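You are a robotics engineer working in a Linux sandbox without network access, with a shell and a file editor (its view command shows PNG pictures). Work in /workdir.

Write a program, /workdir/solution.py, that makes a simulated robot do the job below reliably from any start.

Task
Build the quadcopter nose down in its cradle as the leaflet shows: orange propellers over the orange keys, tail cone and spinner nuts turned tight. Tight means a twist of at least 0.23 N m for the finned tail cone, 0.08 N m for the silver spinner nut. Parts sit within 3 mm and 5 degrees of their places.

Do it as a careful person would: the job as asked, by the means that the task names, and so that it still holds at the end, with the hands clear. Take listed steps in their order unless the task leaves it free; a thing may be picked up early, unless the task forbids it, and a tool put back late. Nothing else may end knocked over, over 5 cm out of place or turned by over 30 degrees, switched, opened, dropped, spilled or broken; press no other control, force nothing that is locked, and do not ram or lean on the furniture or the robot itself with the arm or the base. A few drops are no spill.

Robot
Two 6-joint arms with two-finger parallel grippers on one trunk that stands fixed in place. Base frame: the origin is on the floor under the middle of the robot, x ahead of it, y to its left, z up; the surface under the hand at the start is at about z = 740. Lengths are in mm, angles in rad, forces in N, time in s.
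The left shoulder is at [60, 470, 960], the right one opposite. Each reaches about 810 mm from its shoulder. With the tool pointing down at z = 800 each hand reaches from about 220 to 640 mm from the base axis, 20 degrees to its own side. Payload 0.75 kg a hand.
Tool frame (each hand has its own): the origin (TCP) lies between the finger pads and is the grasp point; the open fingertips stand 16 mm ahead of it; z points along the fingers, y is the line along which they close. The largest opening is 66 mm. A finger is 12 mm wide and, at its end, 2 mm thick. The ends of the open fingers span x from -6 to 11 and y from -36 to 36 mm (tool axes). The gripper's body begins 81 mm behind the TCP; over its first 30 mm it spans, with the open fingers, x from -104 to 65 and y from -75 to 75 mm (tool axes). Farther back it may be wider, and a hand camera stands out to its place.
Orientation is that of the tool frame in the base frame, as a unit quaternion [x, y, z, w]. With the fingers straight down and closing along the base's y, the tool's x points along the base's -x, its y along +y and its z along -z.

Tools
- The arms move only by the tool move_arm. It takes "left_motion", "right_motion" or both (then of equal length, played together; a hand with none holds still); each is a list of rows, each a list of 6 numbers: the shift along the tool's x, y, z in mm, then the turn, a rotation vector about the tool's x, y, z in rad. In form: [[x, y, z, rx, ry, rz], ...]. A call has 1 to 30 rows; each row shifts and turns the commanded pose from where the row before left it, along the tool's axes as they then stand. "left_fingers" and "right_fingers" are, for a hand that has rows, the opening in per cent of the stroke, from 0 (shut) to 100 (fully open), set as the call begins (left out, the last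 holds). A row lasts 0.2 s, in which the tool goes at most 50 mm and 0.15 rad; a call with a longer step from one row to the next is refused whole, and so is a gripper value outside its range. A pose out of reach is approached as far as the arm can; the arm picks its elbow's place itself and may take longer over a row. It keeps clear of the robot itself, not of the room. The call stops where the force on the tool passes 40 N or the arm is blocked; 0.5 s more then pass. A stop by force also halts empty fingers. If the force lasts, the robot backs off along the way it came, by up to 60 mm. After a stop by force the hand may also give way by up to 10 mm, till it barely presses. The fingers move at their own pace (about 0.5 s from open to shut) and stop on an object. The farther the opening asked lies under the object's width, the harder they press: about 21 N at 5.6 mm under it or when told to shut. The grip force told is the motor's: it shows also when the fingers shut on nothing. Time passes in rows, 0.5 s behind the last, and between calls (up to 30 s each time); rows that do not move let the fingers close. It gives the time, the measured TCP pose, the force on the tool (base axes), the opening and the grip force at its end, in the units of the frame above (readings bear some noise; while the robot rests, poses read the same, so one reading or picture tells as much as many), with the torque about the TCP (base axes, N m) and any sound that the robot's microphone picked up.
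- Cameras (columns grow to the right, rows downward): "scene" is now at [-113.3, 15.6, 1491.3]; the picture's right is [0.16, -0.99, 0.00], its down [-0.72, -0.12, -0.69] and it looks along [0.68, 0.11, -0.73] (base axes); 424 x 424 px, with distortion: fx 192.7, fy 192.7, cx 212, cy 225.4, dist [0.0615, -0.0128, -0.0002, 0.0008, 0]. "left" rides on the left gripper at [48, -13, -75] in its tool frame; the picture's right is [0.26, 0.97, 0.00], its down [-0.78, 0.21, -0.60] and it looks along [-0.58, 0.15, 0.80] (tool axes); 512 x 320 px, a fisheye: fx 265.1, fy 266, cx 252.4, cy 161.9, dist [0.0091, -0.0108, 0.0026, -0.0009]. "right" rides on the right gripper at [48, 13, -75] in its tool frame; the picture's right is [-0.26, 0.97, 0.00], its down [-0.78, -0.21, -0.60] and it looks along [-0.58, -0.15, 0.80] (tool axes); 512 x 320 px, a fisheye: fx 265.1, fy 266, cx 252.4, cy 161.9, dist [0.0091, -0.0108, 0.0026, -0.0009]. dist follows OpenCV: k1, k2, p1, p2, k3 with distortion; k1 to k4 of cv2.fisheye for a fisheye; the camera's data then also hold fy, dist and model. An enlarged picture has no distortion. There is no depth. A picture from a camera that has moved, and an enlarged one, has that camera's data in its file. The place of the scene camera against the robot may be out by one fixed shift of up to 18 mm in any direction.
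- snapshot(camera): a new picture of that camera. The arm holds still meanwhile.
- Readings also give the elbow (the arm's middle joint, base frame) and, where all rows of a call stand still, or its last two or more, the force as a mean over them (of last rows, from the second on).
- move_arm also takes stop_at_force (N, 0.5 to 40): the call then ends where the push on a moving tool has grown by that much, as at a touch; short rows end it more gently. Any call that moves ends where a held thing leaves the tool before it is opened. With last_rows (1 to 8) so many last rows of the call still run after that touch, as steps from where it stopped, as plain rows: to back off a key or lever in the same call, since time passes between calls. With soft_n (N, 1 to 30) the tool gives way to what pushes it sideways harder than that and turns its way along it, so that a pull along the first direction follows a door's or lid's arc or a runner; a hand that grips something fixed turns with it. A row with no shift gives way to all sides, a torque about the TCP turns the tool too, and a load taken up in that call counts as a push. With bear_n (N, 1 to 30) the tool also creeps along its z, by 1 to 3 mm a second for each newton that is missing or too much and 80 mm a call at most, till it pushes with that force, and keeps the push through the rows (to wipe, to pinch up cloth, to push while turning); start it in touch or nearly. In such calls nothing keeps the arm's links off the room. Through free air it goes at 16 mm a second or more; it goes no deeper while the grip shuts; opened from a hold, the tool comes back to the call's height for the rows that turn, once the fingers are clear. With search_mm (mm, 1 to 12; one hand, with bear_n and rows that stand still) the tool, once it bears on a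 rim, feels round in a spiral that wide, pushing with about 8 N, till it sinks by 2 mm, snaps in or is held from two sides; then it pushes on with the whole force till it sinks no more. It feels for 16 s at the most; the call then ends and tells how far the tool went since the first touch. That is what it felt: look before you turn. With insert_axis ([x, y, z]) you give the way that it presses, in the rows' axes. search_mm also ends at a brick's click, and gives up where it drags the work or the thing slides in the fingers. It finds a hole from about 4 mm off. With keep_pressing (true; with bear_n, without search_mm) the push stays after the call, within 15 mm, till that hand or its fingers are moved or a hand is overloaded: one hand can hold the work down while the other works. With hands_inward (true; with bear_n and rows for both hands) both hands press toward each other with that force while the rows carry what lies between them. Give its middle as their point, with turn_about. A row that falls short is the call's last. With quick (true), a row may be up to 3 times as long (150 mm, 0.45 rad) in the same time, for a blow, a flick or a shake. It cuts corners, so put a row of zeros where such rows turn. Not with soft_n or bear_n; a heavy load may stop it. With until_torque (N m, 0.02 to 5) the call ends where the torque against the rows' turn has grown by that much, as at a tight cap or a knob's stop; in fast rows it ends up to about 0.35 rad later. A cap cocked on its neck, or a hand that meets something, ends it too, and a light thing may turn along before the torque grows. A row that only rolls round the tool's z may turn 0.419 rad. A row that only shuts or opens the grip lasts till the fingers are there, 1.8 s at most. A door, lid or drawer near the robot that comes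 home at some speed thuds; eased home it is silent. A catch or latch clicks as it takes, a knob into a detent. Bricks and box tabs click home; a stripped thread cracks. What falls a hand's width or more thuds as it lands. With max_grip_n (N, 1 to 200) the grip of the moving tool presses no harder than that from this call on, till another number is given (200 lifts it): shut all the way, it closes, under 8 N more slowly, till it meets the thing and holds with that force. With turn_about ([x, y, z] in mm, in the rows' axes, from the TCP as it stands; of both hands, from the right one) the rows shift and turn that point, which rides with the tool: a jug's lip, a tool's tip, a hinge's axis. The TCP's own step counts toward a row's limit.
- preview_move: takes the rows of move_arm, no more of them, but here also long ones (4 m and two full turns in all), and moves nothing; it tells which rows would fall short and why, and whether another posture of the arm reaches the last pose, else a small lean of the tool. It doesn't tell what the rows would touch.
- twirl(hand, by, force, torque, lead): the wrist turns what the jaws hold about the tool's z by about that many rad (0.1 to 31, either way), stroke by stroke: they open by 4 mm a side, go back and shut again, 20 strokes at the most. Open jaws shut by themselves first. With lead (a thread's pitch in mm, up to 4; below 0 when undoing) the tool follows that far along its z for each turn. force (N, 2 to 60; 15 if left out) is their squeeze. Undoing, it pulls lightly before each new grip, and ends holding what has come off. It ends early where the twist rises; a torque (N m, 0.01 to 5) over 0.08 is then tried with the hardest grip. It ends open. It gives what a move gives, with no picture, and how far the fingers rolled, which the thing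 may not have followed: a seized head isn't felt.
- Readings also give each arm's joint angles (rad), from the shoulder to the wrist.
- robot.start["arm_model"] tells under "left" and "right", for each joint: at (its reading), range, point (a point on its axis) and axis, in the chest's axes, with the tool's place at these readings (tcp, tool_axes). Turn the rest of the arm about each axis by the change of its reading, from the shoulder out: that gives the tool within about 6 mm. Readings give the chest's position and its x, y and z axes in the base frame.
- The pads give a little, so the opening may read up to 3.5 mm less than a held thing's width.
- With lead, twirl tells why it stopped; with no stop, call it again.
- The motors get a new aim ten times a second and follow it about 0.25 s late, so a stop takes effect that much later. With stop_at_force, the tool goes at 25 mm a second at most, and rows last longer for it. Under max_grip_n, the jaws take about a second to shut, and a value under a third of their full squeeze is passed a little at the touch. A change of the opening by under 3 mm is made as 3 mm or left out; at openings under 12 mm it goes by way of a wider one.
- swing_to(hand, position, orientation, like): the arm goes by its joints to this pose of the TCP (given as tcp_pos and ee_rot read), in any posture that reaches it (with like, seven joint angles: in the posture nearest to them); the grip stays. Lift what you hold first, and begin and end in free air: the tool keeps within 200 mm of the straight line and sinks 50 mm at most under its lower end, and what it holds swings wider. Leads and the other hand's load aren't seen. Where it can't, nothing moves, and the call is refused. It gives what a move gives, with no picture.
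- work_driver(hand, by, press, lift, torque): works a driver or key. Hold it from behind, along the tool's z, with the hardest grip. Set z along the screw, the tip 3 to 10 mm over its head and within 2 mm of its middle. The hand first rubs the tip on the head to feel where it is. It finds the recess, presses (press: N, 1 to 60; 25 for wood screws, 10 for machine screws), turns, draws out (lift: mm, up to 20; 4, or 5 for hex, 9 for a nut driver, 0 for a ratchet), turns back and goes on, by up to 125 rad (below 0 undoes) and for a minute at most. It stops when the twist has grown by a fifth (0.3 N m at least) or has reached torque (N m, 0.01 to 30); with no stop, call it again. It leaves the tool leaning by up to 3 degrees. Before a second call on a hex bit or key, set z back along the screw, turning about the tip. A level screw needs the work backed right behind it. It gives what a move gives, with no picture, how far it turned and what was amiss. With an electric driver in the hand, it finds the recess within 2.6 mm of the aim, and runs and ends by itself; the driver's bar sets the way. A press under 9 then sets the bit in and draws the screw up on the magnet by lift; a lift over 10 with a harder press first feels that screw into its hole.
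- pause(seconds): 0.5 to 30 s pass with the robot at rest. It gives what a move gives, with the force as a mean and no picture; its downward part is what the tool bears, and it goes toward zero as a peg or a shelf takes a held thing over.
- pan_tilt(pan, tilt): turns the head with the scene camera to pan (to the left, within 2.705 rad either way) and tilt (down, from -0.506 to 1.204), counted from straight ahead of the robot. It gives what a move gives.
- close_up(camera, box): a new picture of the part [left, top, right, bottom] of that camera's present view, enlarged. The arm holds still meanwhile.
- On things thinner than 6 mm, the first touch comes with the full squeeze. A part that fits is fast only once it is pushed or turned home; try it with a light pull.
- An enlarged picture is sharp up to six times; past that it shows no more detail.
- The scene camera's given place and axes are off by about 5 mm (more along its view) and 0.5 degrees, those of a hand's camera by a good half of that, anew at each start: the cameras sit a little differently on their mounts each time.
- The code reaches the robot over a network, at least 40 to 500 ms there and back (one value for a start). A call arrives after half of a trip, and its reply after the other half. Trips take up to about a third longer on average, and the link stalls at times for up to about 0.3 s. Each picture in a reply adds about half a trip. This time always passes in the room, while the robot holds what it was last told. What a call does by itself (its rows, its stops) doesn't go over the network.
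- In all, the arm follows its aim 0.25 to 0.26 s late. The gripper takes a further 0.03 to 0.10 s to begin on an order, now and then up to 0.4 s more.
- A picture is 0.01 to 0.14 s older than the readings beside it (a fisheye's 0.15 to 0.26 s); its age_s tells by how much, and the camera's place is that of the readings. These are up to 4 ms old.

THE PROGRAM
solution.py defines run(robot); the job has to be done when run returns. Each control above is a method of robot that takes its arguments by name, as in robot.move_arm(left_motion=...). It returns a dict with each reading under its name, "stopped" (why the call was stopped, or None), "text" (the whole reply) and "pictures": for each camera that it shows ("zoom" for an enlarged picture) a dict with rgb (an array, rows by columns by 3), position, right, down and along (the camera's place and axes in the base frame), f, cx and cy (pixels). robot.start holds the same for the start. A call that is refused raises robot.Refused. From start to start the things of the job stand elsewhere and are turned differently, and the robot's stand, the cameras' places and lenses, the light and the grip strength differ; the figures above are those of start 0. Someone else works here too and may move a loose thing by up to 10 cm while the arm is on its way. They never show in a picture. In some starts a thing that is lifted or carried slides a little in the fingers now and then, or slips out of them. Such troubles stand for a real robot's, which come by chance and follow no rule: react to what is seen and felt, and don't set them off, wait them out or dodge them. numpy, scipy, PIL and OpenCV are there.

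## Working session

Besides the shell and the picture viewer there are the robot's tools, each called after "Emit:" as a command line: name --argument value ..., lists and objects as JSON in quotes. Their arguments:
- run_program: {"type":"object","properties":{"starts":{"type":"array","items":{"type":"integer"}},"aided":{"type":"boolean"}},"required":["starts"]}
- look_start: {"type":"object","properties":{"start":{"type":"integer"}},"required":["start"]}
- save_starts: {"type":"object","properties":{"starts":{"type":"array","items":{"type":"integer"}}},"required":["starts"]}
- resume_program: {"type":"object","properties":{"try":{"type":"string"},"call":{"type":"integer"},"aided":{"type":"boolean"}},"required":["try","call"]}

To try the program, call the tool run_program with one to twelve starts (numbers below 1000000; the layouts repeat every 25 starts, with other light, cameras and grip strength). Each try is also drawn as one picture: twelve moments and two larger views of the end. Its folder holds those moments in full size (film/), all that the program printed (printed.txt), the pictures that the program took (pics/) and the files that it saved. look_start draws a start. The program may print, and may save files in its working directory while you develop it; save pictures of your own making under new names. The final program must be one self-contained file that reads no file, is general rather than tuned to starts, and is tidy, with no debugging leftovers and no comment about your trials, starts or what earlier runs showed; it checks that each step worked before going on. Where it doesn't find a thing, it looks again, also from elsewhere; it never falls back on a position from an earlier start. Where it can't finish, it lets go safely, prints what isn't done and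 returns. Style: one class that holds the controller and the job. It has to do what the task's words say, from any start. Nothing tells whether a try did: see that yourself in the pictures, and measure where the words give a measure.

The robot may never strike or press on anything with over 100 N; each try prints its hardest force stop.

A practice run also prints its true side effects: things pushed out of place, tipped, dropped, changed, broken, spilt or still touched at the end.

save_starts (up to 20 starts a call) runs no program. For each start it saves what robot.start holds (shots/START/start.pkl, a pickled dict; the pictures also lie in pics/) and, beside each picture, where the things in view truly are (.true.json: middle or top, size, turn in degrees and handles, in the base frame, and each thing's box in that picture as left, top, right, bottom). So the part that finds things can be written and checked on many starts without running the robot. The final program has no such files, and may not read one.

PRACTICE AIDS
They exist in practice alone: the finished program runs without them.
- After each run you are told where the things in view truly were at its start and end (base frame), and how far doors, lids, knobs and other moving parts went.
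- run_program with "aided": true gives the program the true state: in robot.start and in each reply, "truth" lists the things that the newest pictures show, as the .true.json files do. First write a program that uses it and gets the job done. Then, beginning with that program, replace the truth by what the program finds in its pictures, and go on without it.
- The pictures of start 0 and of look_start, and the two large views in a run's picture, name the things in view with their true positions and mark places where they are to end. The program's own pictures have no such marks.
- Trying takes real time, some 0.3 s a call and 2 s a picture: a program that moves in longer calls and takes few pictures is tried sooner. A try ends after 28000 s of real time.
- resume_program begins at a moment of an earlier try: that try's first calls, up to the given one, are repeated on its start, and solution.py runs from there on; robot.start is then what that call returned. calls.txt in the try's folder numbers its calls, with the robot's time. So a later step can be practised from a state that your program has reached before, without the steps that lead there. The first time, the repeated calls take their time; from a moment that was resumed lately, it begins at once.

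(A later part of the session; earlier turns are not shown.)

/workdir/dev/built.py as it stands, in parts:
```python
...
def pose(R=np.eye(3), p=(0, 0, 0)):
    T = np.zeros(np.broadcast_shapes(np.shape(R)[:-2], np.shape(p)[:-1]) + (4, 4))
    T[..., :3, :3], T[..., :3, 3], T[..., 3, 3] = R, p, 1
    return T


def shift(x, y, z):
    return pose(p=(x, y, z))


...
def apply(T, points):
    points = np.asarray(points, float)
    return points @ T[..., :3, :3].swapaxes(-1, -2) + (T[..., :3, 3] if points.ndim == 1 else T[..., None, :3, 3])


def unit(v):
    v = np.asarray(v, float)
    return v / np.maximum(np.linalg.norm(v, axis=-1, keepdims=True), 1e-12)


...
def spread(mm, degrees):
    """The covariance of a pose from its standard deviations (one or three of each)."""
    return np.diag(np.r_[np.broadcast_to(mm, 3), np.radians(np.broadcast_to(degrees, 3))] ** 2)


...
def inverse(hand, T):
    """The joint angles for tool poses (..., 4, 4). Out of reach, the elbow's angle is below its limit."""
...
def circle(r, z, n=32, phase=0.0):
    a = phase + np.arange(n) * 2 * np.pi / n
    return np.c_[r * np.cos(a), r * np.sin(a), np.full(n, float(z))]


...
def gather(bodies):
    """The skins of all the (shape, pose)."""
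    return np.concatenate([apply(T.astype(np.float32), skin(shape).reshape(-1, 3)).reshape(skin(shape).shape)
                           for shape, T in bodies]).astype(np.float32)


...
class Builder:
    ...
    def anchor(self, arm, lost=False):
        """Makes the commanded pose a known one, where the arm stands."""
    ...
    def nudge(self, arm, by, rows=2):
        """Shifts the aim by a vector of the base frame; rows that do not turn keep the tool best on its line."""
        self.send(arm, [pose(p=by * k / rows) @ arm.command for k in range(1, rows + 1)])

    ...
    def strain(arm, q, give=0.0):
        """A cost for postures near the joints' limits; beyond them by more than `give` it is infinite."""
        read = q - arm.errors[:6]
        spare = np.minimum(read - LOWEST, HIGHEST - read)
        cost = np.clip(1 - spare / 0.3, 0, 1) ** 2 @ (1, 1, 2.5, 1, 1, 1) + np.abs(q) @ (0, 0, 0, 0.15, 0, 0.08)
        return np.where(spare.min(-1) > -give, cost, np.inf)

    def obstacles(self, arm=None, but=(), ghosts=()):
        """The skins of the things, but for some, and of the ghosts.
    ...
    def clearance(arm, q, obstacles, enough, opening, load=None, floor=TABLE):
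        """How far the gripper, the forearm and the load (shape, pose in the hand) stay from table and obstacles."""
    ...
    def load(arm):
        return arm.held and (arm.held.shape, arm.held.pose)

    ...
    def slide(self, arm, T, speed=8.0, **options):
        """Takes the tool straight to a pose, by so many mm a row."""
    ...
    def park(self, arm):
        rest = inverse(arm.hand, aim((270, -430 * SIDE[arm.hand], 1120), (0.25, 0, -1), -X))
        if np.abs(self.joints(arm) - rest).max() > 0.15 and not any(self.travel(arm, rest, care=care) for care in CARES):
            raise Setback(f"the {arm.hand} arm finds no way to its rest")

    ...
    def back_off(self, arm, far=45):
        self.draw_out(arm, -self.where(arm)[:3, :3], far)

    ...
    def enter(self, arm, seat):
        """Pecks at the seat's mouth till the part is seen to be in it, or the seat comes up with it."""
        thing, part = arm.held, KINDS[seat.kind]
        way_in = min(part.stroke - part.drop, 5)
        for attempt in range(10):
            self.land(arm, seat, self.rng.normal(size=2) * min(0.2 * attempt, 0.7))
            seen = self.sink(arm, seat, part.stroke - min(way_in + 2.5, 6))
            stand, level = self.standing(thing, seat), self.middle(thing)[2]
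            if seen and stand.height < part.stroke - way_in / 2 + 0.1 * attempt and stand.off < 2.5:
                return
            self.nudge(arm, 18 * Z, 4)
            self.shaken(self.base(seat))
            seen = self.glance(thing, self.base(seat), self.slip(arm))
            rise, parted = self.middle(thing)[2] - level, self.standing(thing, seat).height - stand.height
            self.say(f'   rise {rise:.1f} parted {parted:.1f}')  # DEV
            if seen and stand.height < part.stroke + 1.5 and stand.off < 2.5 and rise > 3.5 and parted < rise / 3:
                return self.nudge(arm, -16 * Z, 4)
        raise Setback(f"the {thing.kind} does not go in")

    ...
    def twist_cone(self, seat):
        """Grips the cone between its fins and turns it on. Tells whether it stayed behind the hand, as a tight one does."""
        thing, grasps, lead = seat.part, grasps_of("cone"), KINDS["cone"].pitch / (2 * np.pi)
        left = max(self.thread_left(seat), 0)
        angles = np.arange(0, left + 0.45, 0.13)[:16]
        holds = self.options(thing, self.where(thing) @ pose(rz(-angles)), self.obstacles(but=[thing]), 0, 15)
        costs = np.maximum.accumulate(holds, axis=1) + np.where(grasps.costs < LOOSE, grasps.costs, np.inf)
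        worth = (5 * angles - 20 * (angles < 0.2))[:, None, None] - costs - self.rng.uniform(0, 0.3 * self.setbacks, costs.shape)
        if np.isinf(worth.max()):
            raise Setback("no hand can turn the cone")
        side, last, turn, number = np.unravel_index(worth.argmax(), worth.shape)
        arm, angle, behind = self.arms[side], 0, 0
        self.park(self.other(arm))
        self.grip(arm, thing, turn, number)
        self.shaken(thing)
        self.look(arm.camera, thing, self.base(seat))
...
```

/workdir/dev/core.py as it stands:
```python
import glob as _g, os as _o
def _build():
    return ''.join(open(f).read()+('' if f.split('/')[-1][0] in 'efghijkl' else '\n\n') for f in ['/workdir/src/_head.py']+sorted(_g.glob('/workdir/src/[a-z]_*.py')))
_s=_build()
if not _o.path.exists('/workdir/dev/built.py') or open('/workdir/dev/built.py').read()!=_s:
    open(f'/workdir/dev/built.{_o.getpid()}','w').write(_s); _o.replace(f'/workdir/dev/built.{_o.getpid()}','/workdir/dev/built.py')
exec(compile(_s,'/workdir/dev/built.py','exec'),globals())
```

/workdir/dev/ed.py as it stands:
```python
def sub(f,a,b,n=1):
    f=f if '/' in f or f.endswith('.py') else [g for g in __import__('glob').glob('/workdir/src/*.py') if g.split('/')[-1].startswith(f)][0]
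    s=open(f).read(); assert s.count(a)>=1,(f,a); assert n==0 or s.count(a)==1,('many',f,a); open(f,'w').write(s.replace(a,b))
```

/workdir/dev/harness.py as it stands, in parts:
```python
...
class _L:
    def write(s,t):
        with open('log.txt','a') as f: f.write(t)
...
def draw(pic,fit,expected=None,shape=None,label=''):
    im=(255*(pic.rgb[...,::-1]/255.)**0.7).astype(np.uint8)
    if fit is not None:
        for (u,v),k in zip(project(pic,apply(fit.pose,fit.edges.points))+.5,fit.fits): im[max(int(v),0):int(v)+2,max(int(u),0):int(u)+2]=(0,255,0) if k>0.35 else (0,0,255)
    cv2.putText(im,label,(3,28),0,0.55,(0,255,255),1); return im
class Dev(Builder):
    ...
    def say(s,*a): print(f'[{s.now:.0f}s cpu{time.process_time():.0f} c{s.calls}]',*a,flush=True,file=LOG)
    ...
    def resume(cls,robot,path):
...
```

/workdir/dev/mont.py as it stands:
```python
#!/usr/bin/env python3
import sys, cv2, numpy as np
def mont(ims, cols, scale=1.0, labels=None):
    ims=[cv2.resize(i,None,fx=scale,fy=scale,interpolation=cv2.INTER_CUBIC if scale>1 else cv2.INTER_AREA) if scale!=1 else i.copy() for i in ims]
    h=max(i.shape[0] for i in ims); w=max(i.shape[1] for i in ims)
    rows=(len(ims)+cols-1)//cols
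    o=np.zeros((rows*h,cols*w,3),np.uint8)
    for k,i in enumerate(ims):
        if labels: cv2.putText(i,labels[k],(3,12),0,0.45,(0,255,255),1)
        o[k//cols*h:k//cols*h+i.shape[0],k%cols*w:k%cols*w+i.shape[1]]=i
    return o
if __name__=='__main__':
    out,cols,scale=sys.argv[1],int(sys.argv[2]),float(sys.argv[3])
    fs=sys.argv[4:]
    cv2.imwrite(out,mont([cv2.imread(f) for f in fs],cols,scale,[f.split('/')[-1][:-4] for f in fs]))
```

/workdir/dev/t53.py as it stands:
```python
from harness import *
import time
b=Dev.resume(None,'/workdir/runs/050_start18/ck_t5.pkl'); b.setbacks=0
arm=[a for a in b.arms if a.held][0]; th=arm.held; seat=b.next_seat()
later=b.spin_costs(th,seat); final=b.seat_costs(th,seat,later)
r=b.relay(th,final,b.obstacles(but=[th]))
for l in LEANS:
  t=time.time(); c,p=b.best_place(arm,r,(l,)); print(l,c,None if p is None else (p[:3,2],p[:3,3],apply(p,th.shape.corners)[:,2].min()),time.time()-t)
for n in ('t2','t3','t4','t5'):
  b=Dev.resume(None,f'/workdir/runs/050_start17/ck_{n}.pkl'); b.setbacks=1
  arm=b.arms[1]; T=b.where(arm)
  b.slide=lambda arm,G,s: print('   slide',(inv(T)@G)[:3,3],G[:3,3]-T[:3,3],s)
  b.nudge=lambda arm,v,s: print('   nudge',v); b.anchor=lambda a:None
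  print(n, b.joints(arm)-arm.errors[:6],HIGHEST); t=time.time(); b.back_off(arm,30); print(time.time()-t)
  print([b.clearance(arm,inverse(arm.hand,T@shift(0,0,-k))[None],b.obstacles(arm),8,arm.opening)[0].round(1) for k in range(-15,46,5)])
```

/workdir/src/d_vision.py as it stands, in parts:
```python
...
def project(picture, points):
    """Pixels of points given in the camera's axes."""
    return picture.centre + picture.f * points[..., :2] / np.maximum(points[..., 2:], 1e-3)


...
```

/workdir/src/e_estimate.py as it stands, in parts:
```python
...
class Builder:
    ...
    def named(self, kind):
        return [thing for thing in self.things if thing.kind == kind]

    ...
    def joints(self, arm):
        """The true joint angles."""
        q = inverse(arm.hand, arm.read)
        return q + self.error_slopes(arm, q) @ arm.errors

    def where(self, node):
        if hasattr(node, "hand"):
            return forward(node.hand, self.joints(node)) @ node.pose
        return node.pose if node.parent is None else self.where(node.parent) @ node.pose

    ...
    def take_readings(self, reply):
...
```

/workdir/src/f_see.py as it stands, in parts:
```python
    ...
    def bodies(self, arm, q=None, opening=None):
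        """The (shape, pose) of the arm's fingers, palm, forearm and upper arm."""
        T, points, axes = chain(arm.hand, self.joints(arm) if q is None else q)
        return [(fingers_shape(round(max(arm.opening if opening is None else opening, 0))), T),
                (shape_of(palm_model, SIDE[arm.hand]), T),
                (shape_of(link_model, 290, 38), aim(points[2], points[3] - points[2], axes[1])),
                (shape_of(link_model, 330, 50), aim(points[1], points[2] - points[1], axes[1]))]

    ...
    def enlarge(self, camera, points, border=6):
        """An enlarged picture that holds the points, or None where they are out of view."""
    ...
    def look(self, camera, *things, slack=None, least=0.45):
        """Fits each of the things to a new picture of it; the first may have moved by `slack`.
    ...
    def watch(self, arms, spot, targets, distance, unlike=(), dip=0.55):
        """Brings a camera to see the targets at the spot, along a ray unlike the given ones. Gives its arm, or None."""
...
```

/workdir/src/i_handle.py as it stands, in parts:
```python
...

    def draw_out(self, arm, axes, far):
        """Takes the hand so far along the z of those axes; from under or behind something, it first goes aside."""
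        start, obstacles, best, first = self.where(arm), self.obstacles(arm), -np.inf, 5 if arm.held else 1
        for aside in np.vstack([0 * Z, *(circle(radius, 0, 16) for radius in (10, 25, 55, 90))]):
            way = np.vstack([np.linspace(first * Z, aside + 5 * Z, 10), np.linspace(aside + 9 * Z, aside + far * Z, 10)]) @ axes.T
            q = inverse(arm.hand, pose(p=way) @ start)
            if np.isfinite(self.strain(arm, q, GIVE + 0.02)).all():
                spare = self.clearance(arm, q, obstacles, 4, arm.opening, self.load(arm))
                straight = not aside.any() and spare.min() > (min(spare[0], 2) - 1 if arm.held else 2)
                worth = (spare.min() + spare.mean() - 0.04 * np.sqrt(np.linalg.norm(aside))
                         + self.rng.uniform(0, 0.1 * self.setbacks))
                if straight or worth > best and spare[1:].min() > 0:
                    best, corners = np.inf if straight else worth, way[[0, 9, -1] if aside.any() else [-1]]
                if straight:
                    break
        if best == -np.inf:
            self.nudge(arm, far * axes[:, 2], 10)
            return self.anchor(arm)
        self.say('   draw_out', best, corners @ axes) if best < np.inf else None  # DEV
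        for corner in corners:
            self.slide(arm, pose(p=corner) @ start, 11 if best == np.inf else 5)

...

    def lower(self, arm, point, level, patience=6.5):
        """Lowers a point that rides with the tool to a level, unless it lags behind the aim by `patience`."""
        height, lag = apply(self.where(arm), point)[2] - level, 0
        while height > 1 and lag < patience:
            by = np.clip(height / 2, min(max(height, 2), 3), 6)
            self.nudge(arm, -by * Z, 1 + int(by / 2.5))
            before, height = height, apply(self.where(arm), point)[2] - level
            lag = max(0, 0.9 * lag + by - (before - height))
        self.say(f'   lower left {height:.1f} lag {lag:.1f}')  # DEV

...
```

```bash
cd /workdir; cat dev/harness.py; cat solution.py; ls -d runs/04[678]*; grep -n "def fingers_model" -A32 src/c_parts.py
```

```text
from core import *
import pickle,os,time,sys,traceback,copy
np.set_printoptions(precision=2,suppress=True,linewidth=200)
class Stop(BaseException): pass
class _L:
    def write(s,t):
        with open('log.txt','a') as f: f.write(t)
    def flush(s): pass
LOG=_L() if '/runs/' in os.getcwd() else sys.stdout
def truth_kind(n):
    for k in ('fuselage','wing holder','parts holder','wing','pack','controller','cone','orange propeller','white propeller','nut'):
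        if k in n: return k
def truth_pose(t,kind):
    sh=shape_of(*KINDS[kind].model); R=rz(np.radians(t['yaw']))
    if kind=='fuselage' and t['tilt']>170: R=R@rx(np.pi)
    if kind=='wing': R=R@(ry(np.radians(t['tilt'])) if t['tilt']<30 else rx(np.radians(t['tilt'])))
    return pose(R,np.array(t['centre'])-R@sh.middle)
def draw(pic,fit,expected=None,shape=None,label=''):
    im=(255*(pic.rgb[...,::-1]/255.)**0.7).astype(np.uint8)
    if fit is not None:
        for (u,v),k in zip(project(pic,apply(fit.pose,fit.edges.points))+.5,fit.fits): im[max(int(v),0):int(v)+2,max(int(u),0):int(u)+2]=(0,255,0) if k>0.35 else (0,0,255)
    cv2.putText(im,label,(3,28),0,0.55,(0,255,255),1); return im
class Dev(Builder):
    verbose=1; setbacks=0; duds=[]
    def __init__(s,robot):
        s.log=[]; s.moves=[]; s.n=0; s.calls=0; s.tag=''; s.now=0; os.makedirs('fits',exist_ok=True); super().__init__(robot)
    def say(s,*a): print(f'[{s.now:.0f}s cpu{time.process_time():.0f} c{s.calls}]',*a,flush=True,file=LOG)
    def call(s,name,**k):
        r=super().call(name,**k); s.calls+=1; s.now=r['time']; s.last=r
        if s.now>getattr(s,'limit',3600): raise Stop('time')
        odd=[l for l in r['text'].split('\n') if l and not l.startswith(('time:','left_','right_','chest','head pan','left joints allow','right joints allow')) and not l.startswith('stops so far')]
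        if odd and getattr(s,'texts',1): s.say('   TEXT',' | '.join(odd)[:300])
        return r
    def follow(s,arm,path,*a,**k):
        q0=inverse(arm.hand,arm.read); path=np.array(path); prev=path[-2] if len(path)>1 else s.joints(arm)
        want=path[-1]-s.error_slopes(arm,path[-1])@arm.errors
        r=super().follow(arm,path,*a,**k)
        s.moves.append(dict(hand=arm.hand,q0=q0,want=want,last=path[-1]-prev,cmd=inverse(arm.hand,arm.command),q=inverse(arm.hand,arm.read),held=arm.held and arm.held.kind,tag=s.tag,rows=len(path)))
        return r
    def route(s,arm,goal,opening,care):
        r=super().route(arm,goal,opening,care)
        if r is None:
            s.last_goal=(arm.hand,goal,opening); ob=s.obstacles(arm)
            s.say('  NO ROUTE',arm.hand,goal,'strain',s.strain(arm,goal,GIVE),'room',s.clearance(arm,np.array([s.joints(arm),goal]),ob,25,opening,s.load(arm)))
        return r
    def close_up(s,camera,*a):
        p=super().close_up(camera,*a); s.calls+=1
        if getattr(s,'keep',0): s.log.append(dict(tag=s.tag,cam=camera.name,pic=dict(rgb=p.rgb,f=p.f,cx=p.centre[0]+.5,cy=p.centre[1]+.5,position=p.told[:3,3],right=p.told[:3,0],down=p.told[:3,1],along=p.told[:3,2]),
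                C=s.where(camera),things=[(t.kind,s.where(t)) for t in s.things],arms={a.hand:(s.joints(a),a.opening,s.where(a)) for a in s.arms}))
        return p
    def rated(s,pic,kind,fit,rate,rest): s.__dict__.setdefault('out',[]).append((kind,rate,fit))
    def scanned(s,p):
        im=(255*(p.rgb[...,::-1].clip(0,255)/255.)**.7).astype(np.uint8); out=s.__dict__.pop('out',[]); s.n+=1
        for kind,rate,fit in out:
            for (u,v),k in zip(project(p,apply(fit.pose,fit.edges.points))+.5,fit.fits): im[int(v):int(v)+p.zoom,int(u):int(u)+p.zoom]=((0,255,0) if k>0.35 else (0,0,255)) if hasattr(fit,'taken') else (255,0,255)
        cv2.imwrite(f'fits/{s.n}.jpg',im); s.say('  scan',s.n,' '.join(('' if hasattr(f,'taken') else '~')+f'{k[:4]} {r:.2f}' for k,r,f in out))
    def compare(s):
        """estimates against the truth seen so far (aided runs)"""
        tr=[(truth_kind(t['name']),np.array(t['centre'])) for t in s.robot.truth.values()]; D=[]
        for t in s.things:
            c=[c-s.middle(t) for k,c in tr if k==t.kind]
            if c: D.append((t.kind,min(c,key=np.linalg.norm)))
        if D:
            off=np.median([d for k,d in D],0); s.say('TRUTH offset',off,'worst',' '.join(f'{k[:4]}{(d-off).round(1)}' for k,d in sorted(D,key=lambda x:-np.linalg.norm(x[1]-off))[:4]))
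    def seen(s,pic,camera,thing,expected,fit):
        s.n+=1; d=gap(expected,fit.pose); mv=apply(fit.pose,thing.shape.middle)-apply(expected,thing.shape.middle)
        lab=f'{s.n} {camera.name} {thing.kind} q{fit.quality:.2f} n{fit.count} d{np.hypot(*mv[:2]):.1f}/{mv[2]:.1f} r{np.degrees(np.linalg.norm(d[3:])):.1f}'
        cv2.imwrite(f'fits/{s.n}.jpg',draw(pic,fit,label=lab))
        if s.verbose: s.say('  fit',lab)
    def from_truth(s,truth,kinds=None):
        for t in truth:
            k=truth_kind(t['name'])
            if k in KINDS and (kinds is None or k in kinds): s.add_thing(k,truth_pose(t,k),spread(1.5,3))
    def spied(s,kind,spot):
        L=[t for t in getattr(s.robot,'latest',()) if kind in t['name'] and np.linalg.norm(np.array(t['centre'])-spot)<30]
        return [(t['centre'],t['yaw']) for t in L]
    def troubled(s,error):
        s.say('SETBACK',repr(error),' < '.join(f'{f.name}:{f.lineno}' for f in traceback.extract_tb(error.__traceback__)[:0:-1])); s.ntr=getattr(s,'ntr',0)+1; s.checkpoint(f't{s.ntr}')
        if s.ntr>getattr(s,'most',25) or s.setbacks>=getattr(s,'in_row',9): raise Stop('stop')
    def install(s,seat):
        super().install(seat); s.checkpoint(f's{sum(x.done for x in s.seats)}')
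    def dump(s): pickle.dump(s.log,open('log.pkl','wb')); pickle.dump(s.moves,open('moves.pkl','wb'))
    def checkpoint(s,name):
        d={k:v for k,v in vars(s).items() if k not in('robot','log','moves','last')}; shapes=[(t,t.shape) for t in s.things]
        for t in s.things: t.shape=None
        pickle.dump(d,open(f'ck_{name}.pkl','wb'))
        for t,sh in shapes: t.shape=sh
        s.say('CHECKPOINT',name,__import__('resource').getrusage(0).ru_maxrss//1024,'MB')
    @classmethod
    def resume(cls,robot,path):
        s=cls.__new__(cls); vars(s).update(pickle.load(open(path,'rb'))); s.robot=robot; s.log=[]; s.moves=[]; os.makedirs('fits',exist_ok=True)
        for t in s.things:
            t.shape=shape_of(*KINDS[t.kind].model); vars(t).setdefault('oriented',vars(t).get('upright',True)); vars(t).setdefault('doubts',0); t.fitted|=t.kind=='cradle'; vars(t).setdefault('sure',True); vars(t).setdefault('moves',0)
        for a in s.arms: a.way=[]
        s.patience=60
        if not hasattr(s,'table'): s.table=s.add_node(np.eye(4),spread(0,0))
        for k,v in dict(seats=[],hint=None,duds=[],cradle=s.named('cradle')[0] if s.named('cradle') else None).items(): vars(s).setdefault(k,v)
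        return s
class Spy:
    def __init__(s,robot): s._r=robot; s.truth={}; s.latest=s._l=(); s.start=robot.start; s.Refused=robot.Refused
    def __getattr__(s,name):
        def call(**k):
            r=getattr(s._r,name)(**k)
            s.latest=r.get('truth') or getattr(s,'_l',()); s._l=s.latest
            for t in r.get('truth') or (): s.truth[t['name'],tuple(np.round(np.array(t['centre'])/4))]=t
            return r
        return call
def guarded(f):
    def run(robot):
        box=[]; robot=Spy(robot)
        try: f(robot,box)
        except (Exception,Stop):
            print(traceback.format_exc()[-400:]); print(traceback.format_exc(),file=LOG)
            if box: box[0].checkpoint('fail')
        finally:
            if box: box[0].dump()
    return run
def start0(robot,box):
    b=Dev.resume(robot,'/workdir/runs/010_start0/ck_cal.pkl'); box.append(b)
    for a in b.arms: a.leads=np.array([-FRICTION,FRICTION])
    for t in b.things:
        if t.kind!='cradle': t.pose=shift(11.5,3.5,.4)@t.pose
    b.add_thing('leaflet',pose(rz(.1),(668,160,740)),spread(1,1))
    return b
import sys; sys.path.insert(0,'/workdir/dev')
from harness import *
@guarded
def run(robot,box):
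    b=Dev(robot); box.append(b); b.in_row=5; b.most=14; b.limit=5500; b.build()
runs/046_start13
runs/047_start10
runs/047_start11
runs/047_start13
runs/047_start20
runs/047_start21
runs/047_start22
runs/047_start23
runs/047_start3
runs/048_start3
```

```bash
cd /workdir; sed -n 915,922p runs/050_start17/calls.txt; cat > solution.py <<'E'
import sys; sys.path.insert(0,'/workdir/dev')
from harness import *
@guarded
def run(robot,box):
    b=Dev.resume(robot,'/workdir/runs/050_start17/ck_t2.pkl'); box.append(b); b.limit=5500; b.setbacks=0
    b.take_readings(robot.start); L,R=b.arms
    b.anchor(R,lost=True)
    cone=b.named('cone')[0]; T=b.where(R)
    b.say('tool',T,'cone',b.where(cone), b.joints(R))
    sk=gather([(cone.shape,b.where(cone))])
    spot=apply(T,(0,0,-40)); rays=[]
    def shoot(cam):
        pic=b.enlarge(cam,spot+60*np.r_[np.eye(3),-np.eye(3)]); im=draw(pic,None); C=inv(b.where(cam))
        cv2.imwrite(f'raw{len(rays)}.jpg',im)
        for sh,P,col in ((cone.shape,b.where(cone),(0,255,0)),(b.bodies(R)[0][0],T,(0,0,255))):
            for u,v in project(pic,apply(C@P,sh.points[::2])): 
                if 0<u<im.shape[1] and 0<v<im.shape[0]: im[int(v),int(u)]=col
        cv2.imwrite(f'view{len(rays)}.jpg',im)
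    shoot(b.scene)
    for k in range(3):
        if b.watch([L],spot,[spot+8*b.rng.normal(size=(20,3))+(0,0,25)],170,rays,0.4):
            rays.append(unit(spot-b.where(L.camera)[:3,3])); b.look(L.camera,cone,slack=spread(2,4)); shoot(L.camera)
    b.park(L)
    b.say('room',[b.clearance(R,inverse(R.hand,T@shift(0,0,-k))[None],b.obstacles(R),8,R.opening)[0].round(1) for k in range(0,46,5)])
    b.back_off(R); b.say('backed')
E
```

```text
915 1053.4 s close_up
916 1057.6 s move_arm
917 1059.0 s move_arm
918 1060.0 s move_arm
919 1061.3 s move_arm
920 1062.1 s swing_to
921 1063.3 s move_arm
922 1064.2 s swing_to
```

Emit:
resume_program --try "050_start17" --call 918

```text
start 17: the program ran to its end; ended at 1082 s after 14 calls; force stops 0; side effects: none; picture: runs/051_start17/film.png
truly, at the start (base frame, mm): keyed fuselage middle [490.0, -159.0, 832.0], turned -90.0 degrees; green slim pack middle [555.0, -308.0, 773.0], turned -44.0 degrees; round controller middle [254.0, -155.0, 759.0], turned 23.0 degrees; motor wing middle [295.0, 288.0, 762.0], turned -11.0 degrees; orange propeller middle [360.0, -159.0, 761.0], turned -70.0 degrees; motor wing middle [418.0, 167.0, 775.0], turned -84.0 degrees; white propeller middle [360.0, -266.0, 761.0], turned -70.0 degrees; motor wing middle [361.0, 455.0, 775.0], turned -23.0 degrees; orange propeller middle [410.0, -159.0, 761.0], turned -70.0 degrees; motor wing middle [597.0, 247.0, 775.0], turned 77.0 degrees; white propeller middle [410.0, -266.0, 761.0], turned -70.0 degrees; finned tail cone middle [370.0, -448.0, 775.0], turned 48.0 degrees; silver spinner nut middle [327.0, 114.0, 749.0], turned 45.0 degrees; silver spinner nut middle [493.0, -63.0, 749.0], turned -160.0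 degrees; silver spinner nut middle [479.0, -331.0, 755.0], turned 34.0 degrees; silver spinner nut middle [396.0, -54.0, 749.0], turned -160.0 degrees
truly, at the end (base frame, mm): keyed fuselage middle [440.0, 50.0, 838.0], turned -91.0 degrees; round controller middle [440.0, 50.0, 929.0], turned -90.0 degrees; motor wing middle [440.0, 119.0, 914.0], turned 89.0 degrees; orange propeller middle [439.0, -55.0, 944.0], turned -134.0 degrees; motor wing middle [509.0, 49.0, 914.0], turned -1.0 degrees; white propeller middle [334.0, 50.0, 944.0], turned -106.0 degrees; motor wing middle [439.0, -20.0, 915.0], turned -91.0 degrees; orange propeller middle [440.0, 156.0, 944.0], turned -150.0 degrees; motor wing middle [370.0, 50.0, 915.0], turned 179.0 degrees; white propeller middle [545.0, 49.0, 944.0], turned 57.0 degrees; finned tail cone middle [440.0, 50.0, 959.0], turned -135.0 degrees; silver spinner nut middle [327.0, 114.0, 749.0], turned 45.0 degrees; silver spinner nut middle [493.0, -63.0, 749.0], turned -160.0 degrees; silver spinner nut middle [546.0, 49.0, 961.0], turned 164.0 degrees; silver spinner nut middle [396.0, -54.0, 749.0], turned -160.0 degrees; leaflet middle [723.0, -81.0, 873.0], turned -95.0 degrees
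```

```bash
cd /workdir; cat runs/051_start17/log.txt; cd dev; python3 -c "
import cv2,glob
from mont import mont
cv2.imwrite('/workdir/v/a.png',mont([cv2.resize(cv2.imread(f),(512,512)) for f in sorted(glob.glob('/workdir/runs/051_start17/view*.jpg'))+sorted(glob.glob('/workdir/runs/051_start17/raw*.jpg'))],4,0.9))"; grep -n "def fingers_shape" -B40 -A8 ../src/*.py | cut -d- -f3- | head -80
```

```text
[1061s cpu1 c921] tool [[  0.44   0.79   0.44 539.48]
 [  0.56  -0.62   0.55  47.06]
 [  0.71   0.    -0.71 967.44]
 [  0.     0.     0.     1.  ]] cone [[ -0.67   0.74   0.   440.72]
 [ -0.74  -0.67   0.01  55.7 ]
 [  0.01   0.     1.   925.36]
 [  0.     0.     0.     1.  ]] [0.8  0.85 0.74 0.1  0.78 3.  ]
[1066s cpu2 c924]   fit 475 left cone q0.78 n336 d1.0/1.6 r2.0
[1073s cpu2 c929]   fit 476 left cone q0.74 n226 d1.3/0.0 r0.3
[1076s cpu2 c931] room [np.float64(-1.5), np.float64(-0.7), np.float64(0.2), np.float64(1.5), np.float64(3.2), np.float64(5.2), np.float64(7.2), np.float64(8.0), np.float64(8.0), np.float64(8.0)]
[1076s cpu3 c931]    draw_out 2.32673225313812 [[ -0.    -0.     1.  ]
 [-23.1   -9.57   5.  ]
 [-23.1   -9.57  45.  ]]
[1082s cpu3 c934] backed
    return ([solid(board, "white"), solid(box((6, 190), half, (0, 6)), None, drawn=False)],
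            [line((-frame, z), (frame, z)) for z in (row0, row1, row2, row3)]
            + [line((frame * k / 2, row1 if k % 2 else row0), (frame * k / 2, row3)) for k in range(-2, 3)])


def finger_model():
    """The finger on the tool's +y side, with the gripper shut."""
    waist = box((-28, 32), (6.6, 25.5), (-52, -52))
    return [solid(np.vstack([box((-1.8, 8), (0, 2.1), (16, 16)), box((-18, 22), (5.1, 21), (-36, -36)), waist]), "black"),
            solid(np.vstack([waist, box((-24, 28), (9, 30), (-78, -78))]), "black", drawn=False)], []


def palm_model(side):
    """The gripper without its fingers: rail, body, camera with its strut, and the bracket on the other side."""
    lens = box(9, 9, (-19, -1)) @ (rz(side * 1.83) @ rx(side * -0.64)).T + (48, 13 * side, -75)
    rail = np.vstack([box((-22, 25), 76, (-106, -81)), box((-41, 33), 12, (-104, -98)), box((-41, -41), 12, (-104, -85))])
    bracket = np.array([(x, y, z) for x, z in ((-41, -113), (-102, -99), (-112, -122), (-72, -143), (-41, -141))
                        for y in (23, -23)])
    blocks = [box((-20, 24), 52, (-106, -76)), rail, box((-41, 24), 26, (-150, -99)), box(30, 36, (-215, -150)),
              lens, box((20, 52), (13 * side - 4, 13 * side + 4), (-96, -84)), bracket]
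    return [solid(block, "black", drawn=False) for block in blocks], []


def stand_model():
    """The robot's own deck, with the feet of its arms."""
    feet = [lathe([(105, 834), (75, 930)], 8, (*shoulder(hand)[:2], 0)) for hand in HANDS]
    return [solid(block, "black", drawn=False)
            for block in (box((20, 195), 620, (830, 835)), box((193, 195), 620, (TABLE, 835)), *feet)], []


def link_model(length, radius):
    return [solid(lathe([(radius, -radius), (radius, length)], 8), "black", drawn=False)], []


@functools.cache
def shape_of(model, *details):
    return make_shape(*model(*details))


@functools.cache
../src/c_parts.py:179:def fingers_shape(opening):
    fingers = finger_model()[0]
    return make_shape([solid((s.points + Y * opening / 2) * (1, side, 1), s.colour, drawn=s.drawn)
                       for s in fingers for side in (1, -1)])
```

View /workdir/v/a.png

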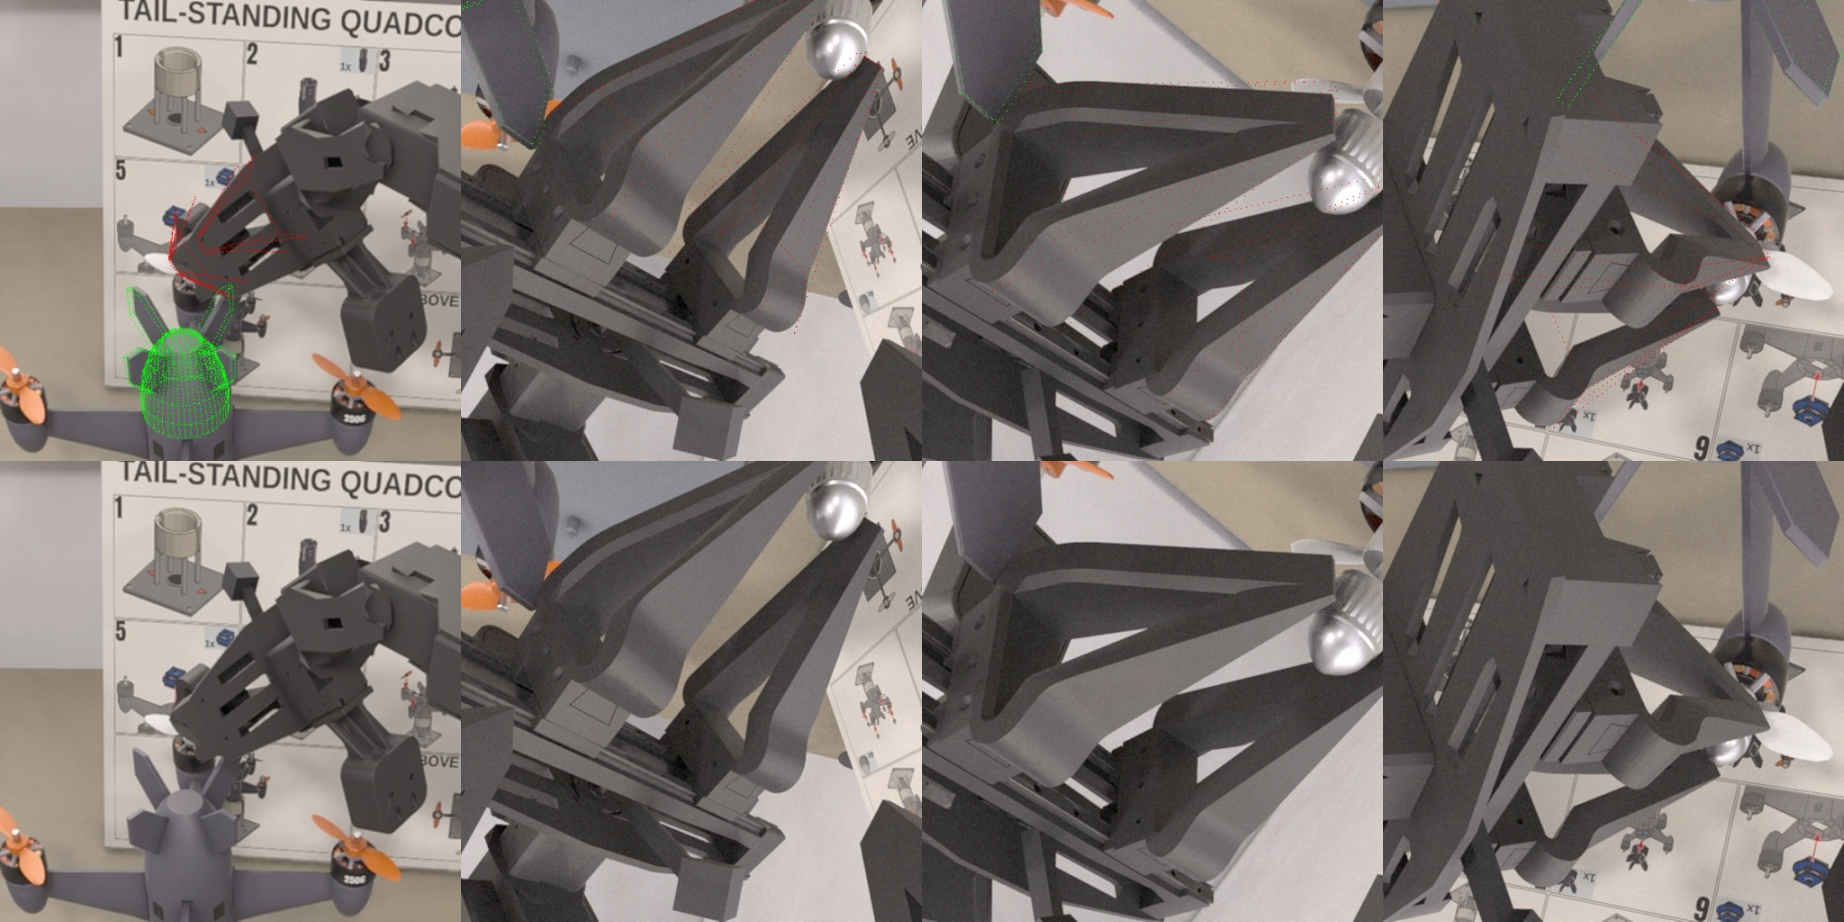

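```bash
cd /workdir/dev; export OPENBLAS_NUM_THREADS=1; (python3 mock.py 17 > /tmp/m17.txt 2>&1 &) ; python3 mock.py 13 > /tmp/m13.txt 2>&1; sleep 15; for n in 13 17; do grep -c draw_out /tmp/m$n.txt; grep -e SETBACK -e draw_out -e rise /tmp/m$n.txt | head -12; tail -3 /tmp/m$n.txt; done; cp /tmp/solution_dev.py ../solution.py
```

```text
2
[730s cpu23 c263]    draw_out 4.92438229346931 [[-0.    0.    1.  ]
[1142s cpu44 c393]    draw_out 3.994695366759496 [[  0.   0.   1.]
[2832s cpu82 c918] gauge True nut [ 0.  0. -0.] rot [-0. -0.  0.]
The quadcopter is built.
END 13 2845.3 82.03484089300001
3
[993s cpu32 c356]    draw_out 5.957501243029649 [[  0.  -0.   1.]
[1047s cpu34 c375]    draw_out 6.655111572649531 [[ -0.   0.   1.]
[1492s cpu48 c501]    draw_out 5.095576524345204 [[ 0.    0.    1.  ]
[2532s cpu68 c798] gauge True nut [0. 0. 0.] rot [-0. -0.  0.]
The quadcopter is built.
END 17 2545.4000000000005 68.237341589
```

```bash
for n in 13 17; do grep -B3 -A4 -e draw_out /tmp/m$n.txt | cut -c1-150; done
```

```text
[709s cpu22 c251] sunk wing [ 0.09  1.23 44.24] rot [ 0.01  0.04 -0.2 ] [0, 0, 0] 27.8
[727s cpu23 c262]    lower left 0.1 lag 6.2
[727s cpu23 c262] sunk wing [-0.33  5.41 -0.88] rot [-0.55  0.55 -0.98] [0, 0, 0] 27.8
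[730s cpu23 c263]    draw_out 4.92438229346931 [[-0.    0.    1.  ]
 [23.1   9.57  5.  ]
 [23.1   9.57 45.  ]]
[754s cpu23 c270] gauge True wing [-0.    0.   -0.88] rot [0. 0. 0.]
[754s cpu23 c270] SEAT 13 pack [543.78  44.76 853.33]
--
[1137s cpu44 c390]    twist 71.3 behind 0.0 [0, 0, 0.05] 54.5
[1139s cpu44 c391]    twist 74.2 behind 1.7 [0, 0, 0.05] 54.5
[1141s cpu44 c392]    twist 77.0 behind 4.6 [0, 0, 0.05] 54.5
[1142s cpu44 c393]    draw_out 3.994695366759496 [[  0.   0.   1.]
 [-10.   0.   5.]
 [-10.   0.  45.]]
[1165s cpu44 c400] gauge True cone [ 0.    0.   -1.63] rot [ 0. -0. -0.]
[1165s cpu44 c400] SEAT 11 white propeller [648.66  43.85 940.04]
[977s cpu32 c350] sunk cone [ 0.38 -0.17 11.49] rot [ 0.03 -0.01  0.09] [0, 0, 0] 54.5
[983s cpu32 c353]    lower left -0.3 lag 0.0
[983s cpu32 c353] sunk cone [ 0.7  -0.21  1.7 ] rot [ 0.05 -0.02  0.17] [0, 0, 0] 54.5
[993s cpu32 c356]    draw_out 5.957501243029649 [[  0.  -0.   1.]
 [-25.   0.   5.]
 [-25.   0.  45.]]
[1018s cpu33 c363] gauge True cone [ 0. -0. -0.] rot [  0.    -0.   -28.48]
[1033s cpu34 c368] grip cone width 55.5 54.5 [-0.    0.02  0.01 -0.   -0.   -0.02]
--
[1042s cpu34 c372]    twist 60.4 behind -0.0 [0, 0, 0.05] 54.5
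[1044s cpu34 c373]    twist 63.2 behind 1.7 [0, 0, 0.05] 54.5
[1046s cpu34 c374]    twist 66.1 behind 4.6 [0, 0, 0.05] 54.5
[1047s cpu34 c375]    draw_out 6.655111572649531 [[ -0.   0.   1.]
 [-90.   0.   5.]
 [-90.   0.  45.]]
[1076s cpu35 c382] gauge True cone [ 0.    0.   -2.21] rot [-0. -0.  0.]
[1076s cpu35 c382] SEAT 11 white propeller [547.96  54.63 941.82]
--
[1478s cpu47 c495]    land nut [ 0.01 -0.01 12.17] rot [-0.01 -0.    0.  ] [0, 0, 0] 15.0
[1481s cpu47 c498]    lower left -0.1 lag 0.0
[1481s cpu48 c498] sunk nut [0.04 0.55 2.19] rot [-0.    0.03  0.1 ] [0, 0, 0] 15.0
[1492s cpu48 c501]    draw_out 5.095576524345204 [[ 0.    0.    1.  ]
 [-9.24  3.83  5.  ]
 [-9.24  3.83 45.  ]]
[1511s cpu48 c508] gauge True nut [0.  0.  1.5] rot [ 0.    0.   -5.63]
[1511s cpu49 c508] arc left (-30, 0, 0) [232.5 165.  200. ] 1305.9784338519296 0.865766101133619
```

```bash
cd /workdir/dev; export OPENBLAS_NUM_THREADS=1; cat > /tmp/e2.py <<'E'
import sys; sys.path.insert(0,'/workdir/dev')
from ed import sub
s=open('/workdir/src/i_handle.py').read()
a=s.index('    def draw_out('); b=s.index('    def lower(')
s=s[:a]+'''    def draw_out(self, arm, axes, far, first, radii):
        """Takes the hand so far along the z of those axes. From under or behind something, it goes only `first` that way,
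        and then aside by one of the radii."""
        start, obstacles, best = self.where(arm), self.obstacles(arm), -np.inf
        for aside in np.vstack([0 * Z, *(circle(radius, 0, 16) for radius in radii)]):
            way = np.vstack([np.linspace(first * Z, aside + 5 * Z, 10), np.linspace(aside + 9 * Z, aside + far * Z, 10)]) @ axes.T
            q = inverse(arm.hand, pose(p=way) @ start)
            if np.isfinite(self.strain(arm, q, GIVE + 0.02)).all():
                spare = self.clearance(arm, q, obstacles, 4, arm.opening, self.load(arm))
                straight = not aside.any() and spare.min() > (min(spare[0], 2) - 1 if arm.held else 0.7 + self.setbacks / 2)
                worth = spare.min() + spare.mean() - 0.004 * np.linalg.norm(aside) + self.rng.uniform(0, 0.1 * self.setbacks)
                if straight or worth > best and spare[1:].min() > min(spare[0], 0):
                    best, corners = np.inf if straight else worth, way[[0, 9, -1] if aside.any() else [-1]]
                if straight:
                    break
        if best == -np.inf:
            self.nudge(arm, far * axes[:, 2], 10)
            return self.anchor(arm)
        self.say('   draw_out', best, corners[-1] @ axes) if best < np.inf else None  # DEV
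        for corner in corners:
            self.slide(arm, pose(p=corner) @ start, 11 if best == np.inf else 5)

    def back_off(self, arm, far=45):
        self.draw_out(arm, -self.where(arm)[:3, :3], far, 1, (8, 20))

    def lift(self, arm):
        self.draw_out(arm, np.eye(3), LIFT, 5, (25, 55, 90))

'''+s[b:]
open('/workdir/src/i_handle.py','w').write(s)
E
python3 /tmp/e2.py; python3 t53.py | tail -22;  (python3 mock.py 17 > /tmp/m17.txt 2>&1 &) ; python3 mock.py 21 > /tmp/m13.txt 2>&1; sleep 10; for n in 13 17; do grep -c draw_out /tmp/m$n.txt; grep -e SETBACK -e draw_out -e rise /tmp/m$n.txt | head -12; tail -3 /tmp/m$n.txt; done
```

```text
   slide [-18.48   7.65  -5.  ] [ -4.45 -17.49  -9.97] 5
   slide [-18.48   7.65 -30.  ] [-15.54 -31.69   7.36] 5
0.1551804542541504
[np.float64(-2.1), np.float64(-1.3), np.float64(-0.4), np.float64(0.4), np.float64(1.5), np.float64(2.9), np.float64(4.2), np.float64(5.6), np.float64(7.3), np.float64(8.0), np.float64(8.0), np.float64(8.0), np.float64(8.0)]
t3 [0.77 0.76 0.92 0.17 0.65 3.  ] [2.   1.19 2.95 2.9  2.1  2.93]
[1066s cpu3 c924]    draw_out 4.315801561650583 [ 0. -8. 30.]
   slide [ 0.  0. -1.] [-0.47 -0.59  0.65] 5
   slide [ 0.  8. -5.] [ 3.86 -8.    3.19] 5
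   slide [  0.   8. -30.] [ -7.93 -22.8   19.52] 5
0.0814213752746582
[np.float64(-2.1), np.float64(-1.2), np.float64(-0.3), np.float64(0.5), np.float64(1.7), np.float64(3.1), np.float64(4.4), np.float64(5.8), np.float64(7.7), np.float64(8.0), np.float64(8.0), np.float64(8.0), np.float64(8.0)]
t4 [0.78 0.73 0.98 0.16 0.55 2.95] [2.   1.19 2.95 2.9  2.1  2.93]
[1070s cpu3 c928]    draw_out 4.828896243659229 [ -7.65 -18.48  30.  ]
   slide [ 0.  0. -1.] [-0.51 -0.61  0.6 ] 5
   slide [ 7.65 18.48 -5.  ] [ 14.65 -10.56   9.93] 5
   slide [  7.65  18.48 -30.  ] [  1.91 -25.88  25.03] 5
0.10109186172485352
[np.float64(-1.8), np.float64(-1.0), np.float64(-0.1), np.float64(0.8), np.float64(2.1), np.float64(3.5), np.float64(4.8), np.float64(6.6), np.float64(8.0), np.float64(8.0), np.float64(8.0), np.float64(8.0), np.float64(8.0)]
t5 [0.78 0.7  1.03 0.17 0.47 2.94] [2.   1.19 2.95 2.9  2.1  2.93]
   slide [  0.   0. -30.] [-15.92 -18.95  16.95] 11
0.010080575942993164
[np.float64(-0.6), np.float64(-1.5), np.float64(1.1), np.float64(2.1), np.float64(3.5), np.float64(4.8), np.float64(6.6), np.float64(8.0), np.float64(8.0), np.float64(8.0), np.float64(8.0), np.float64(8.0), np.float64(8.0)]
1
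[1110s cpu54 c384] SETBACK RuntimeError('the left arm finds no way') reach:2020 < grip:2028 < grip:56 < twist_cone:2467 < screw_cone:2498 < install:2730 < install:81 < advance:2809
[1141s cpu61 c390] SETBACK RuntimeError('the left arm finds no way') reach:2020 < grip:2028 < grip:56 < twist_cone:2467 < screw_cone:2498 < install:2730 < install:81 < advance:2809
[1197s cpu63 c407]    draw_out 4.970051464259161 [-20.  -0.  45.]
[1705s cpu85 c568]    rise 25.3 parted 25.3
[1719s cpu86 c574]    rise 25.3 parted 25.3
[1733s cpu86 c580]    rise 24.2 parted 24.2
[1749s cpu86 c588]    rise 25.4 parted 25.4
[1770s cpu86 c599]    rise 22.3 parted 22.3
[1783s cpu86 c605]    rise 24.7 parted 24.7
[1804s cpu86 c616]    rise 22.1 parted 22.1
[1822s cpu87 c626]    rise 23.8 parted 23.8
[1836s cpu87 c632]    rise 25.2 parted 25.2
[3238s cpu114 c1088] gauge True nut [ 0. -0.  0.] rot [ 0.  0. -0.]
The quadcopter is built.
END 21 3248.7999999999843 114.360835573
0
[2535s cpu76 c797] gauge True nut [0. 0. 0.] rot [ 0.  0. -0.]
The quadcopter is built.
END 17 2548.2000000000016 75.953906022
```

```bash
awk '/c37[0-9]\]|c38[0-9]\]|c39[0-9]\]|c56[0-9]\]|c57[0-4]\]/' /tmp/m13.txt | cut -c1-190 | head -50
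```

```text
[1070s cpu48 c370]    land cone [ 0.11  0.   22.08] rot [ 0.04 -0.01  0.01] [0, 0, 0] 54.5
[1073s cpu48 c372]    lower left 0.7 lag 0.0
[1073s cpu48 c372] sunk cone [ 0.39  0.33 12.18] rot [ 0.16 -0.04  0.08] [0, 0, 0] 54.5
[1079s cpu48 c375]    lower left 0.0 lag 0.0
[1079s cpu48 c375] sunk cone [0.72 0.68 2.04] rot [ 0.16 -0.04  0.16] [0, 0, 0] 54.5
[1105s cpu49 c383] gauge True cone [ 0.   -0.    0.07] rot [  0.    -0.   -39.95]
[1110s cpu50 c384]   NO ROUTE left [ 0.8   0.51  1.24 -0.31  0.8   0.52] strain 0.08805868425190197 room [23.99  1.88]
[1110s cpu51 c384]   NO ROUTE left [ 0.8   0.51  1.24 -0.31  0.8   0.52] strain 0.08805868425190197 room [23.99  1.88]
[1110s cpu53 c384]   NO ROUTE left [ 0.8   0.51  1.24 -0.31  0.8   0.52] strain 0.08805868425190197 room [23.99  1.88]
[1110s cpu54 c384]   NO ROUTE left [ 0.8   0.51  1.24 -0.31  0.8   0.52] strain 0.08805868425190197 room [23.99  1.88]
[1110s cpu54 c384] SETBACK RuntimeError('the left arm finds no way') reach:2020 < grip:2028 < grip:56 < twist_cone:2467 < screw_cone:2498 < install:2730 < install:81 < advance:2809
[1113s cpu54 c385] SEAT 15 cone [542.27  52.51 923.78]
[1136s cpu55 c389] gauge True cone [ 0.   -0.    0.07] rot [  0.    -0.   -39.95]
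[1141s cpu57 c390]   NO ROUTE left [ 0.8   0.51  1.24 -0.31  0.8   0.52] strain 0.08805868425190197 room [25.    1.88]
[1141s cpu58 c390]   NO ROUTE left [ 0.8   0.51  1.24 -0.31  0.8   0.52] strain 0.08805868425190197 room [25.    1.88]
[1141s cpu59 c390]   NO ROUTE left [ 0.8   0.51  1.24 -0.31  0.8   0.52] strain 0.08805868425190197 room [25.    1.88]
[1141s cpu61 c390]   NO ROUTE left [ 0.8   0.51  1.24 -0.31  0.8   0.52] strain 0.08805868425190197 room [25.    1.88]
[1141s cpu61 c390] SETBACK RuntimeError('the left arm finds no way') reach:2020 < grip:2028 < grip:56 < twist_cone:2467 < screw_cone:2498 < install:2730 < install:81 < advance:2809
[1145s cpu61 c391] SEAT 15 cone [542.27  52.51 923.78]
[1168s cpu61 c395] gauge True cone [ 0.   -0.    0.07] rot [  0.    -0.   -39.95]
[1693s cpu85 c562] lined nut [ 0.02  0.03 27.18] rot [ 0.  0. -0.] [0, 0, 0] 15.0
[1699s cpu85 c564]    land nut [-0.01 -0.   12.19] rot [-0.    0.01  0.  ] [0, 0, 0] 15.0
[1703s cpu85 c567]    lower left -0.1 lag 0.0
[1703s cpu85 c567] sunk nut [0.29 0.4  2.24] rot [-0.01  0.   -0.11] [0, 0, 0] 15.0
[1705s cpu85 c568]    rise 25.3 parted 25.3
[1713s cpu86 c570]    land nut [ 0.06 -0.06 12.14] rot [-0.    0.    0.03] [0, 0, 0] 15.0
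[1716s cpu86 c573]    lower left -0.1 lag 0.0
[1716s cpu86 c573] sunk nut [0.35 0.34 2.21] rot [-0.   -0.   -0.08] [0, 0, 0] 15.0
[1719s cpu86 c574]    rise 25.3 parted 25.3
```

```bash
cd /workdir/dev; export OPENBLAS_NUM_THREADS=1; cat > /tmp/e3.py <<'E'
import sys; sys.path.insert(0,'/workdir/dev')
from ed import sub
sub('j_','if seen and stand.height < part.stroke - way_in / 2','if (seen or attempt > 2) and stand.height < part.stroke - way_in / 2')
sub('k_','- costs - self.rng.uniform(0, 0.3 * self.setbacks, costs.shape)','- costs - self.rng.uniform(0, self.setbacks, costs.shape)')
E
python3 /tmp/e3.py; python3 -c "import harness"; cp /tmp/solution_dev.py ../solution.py; rm -rf /tmp/src_run52; cp -r ../src /tmp/src_run52; df -h /workdir | tail -1
```

```text
/dev/vda        252G   16G   66G  20% /
```

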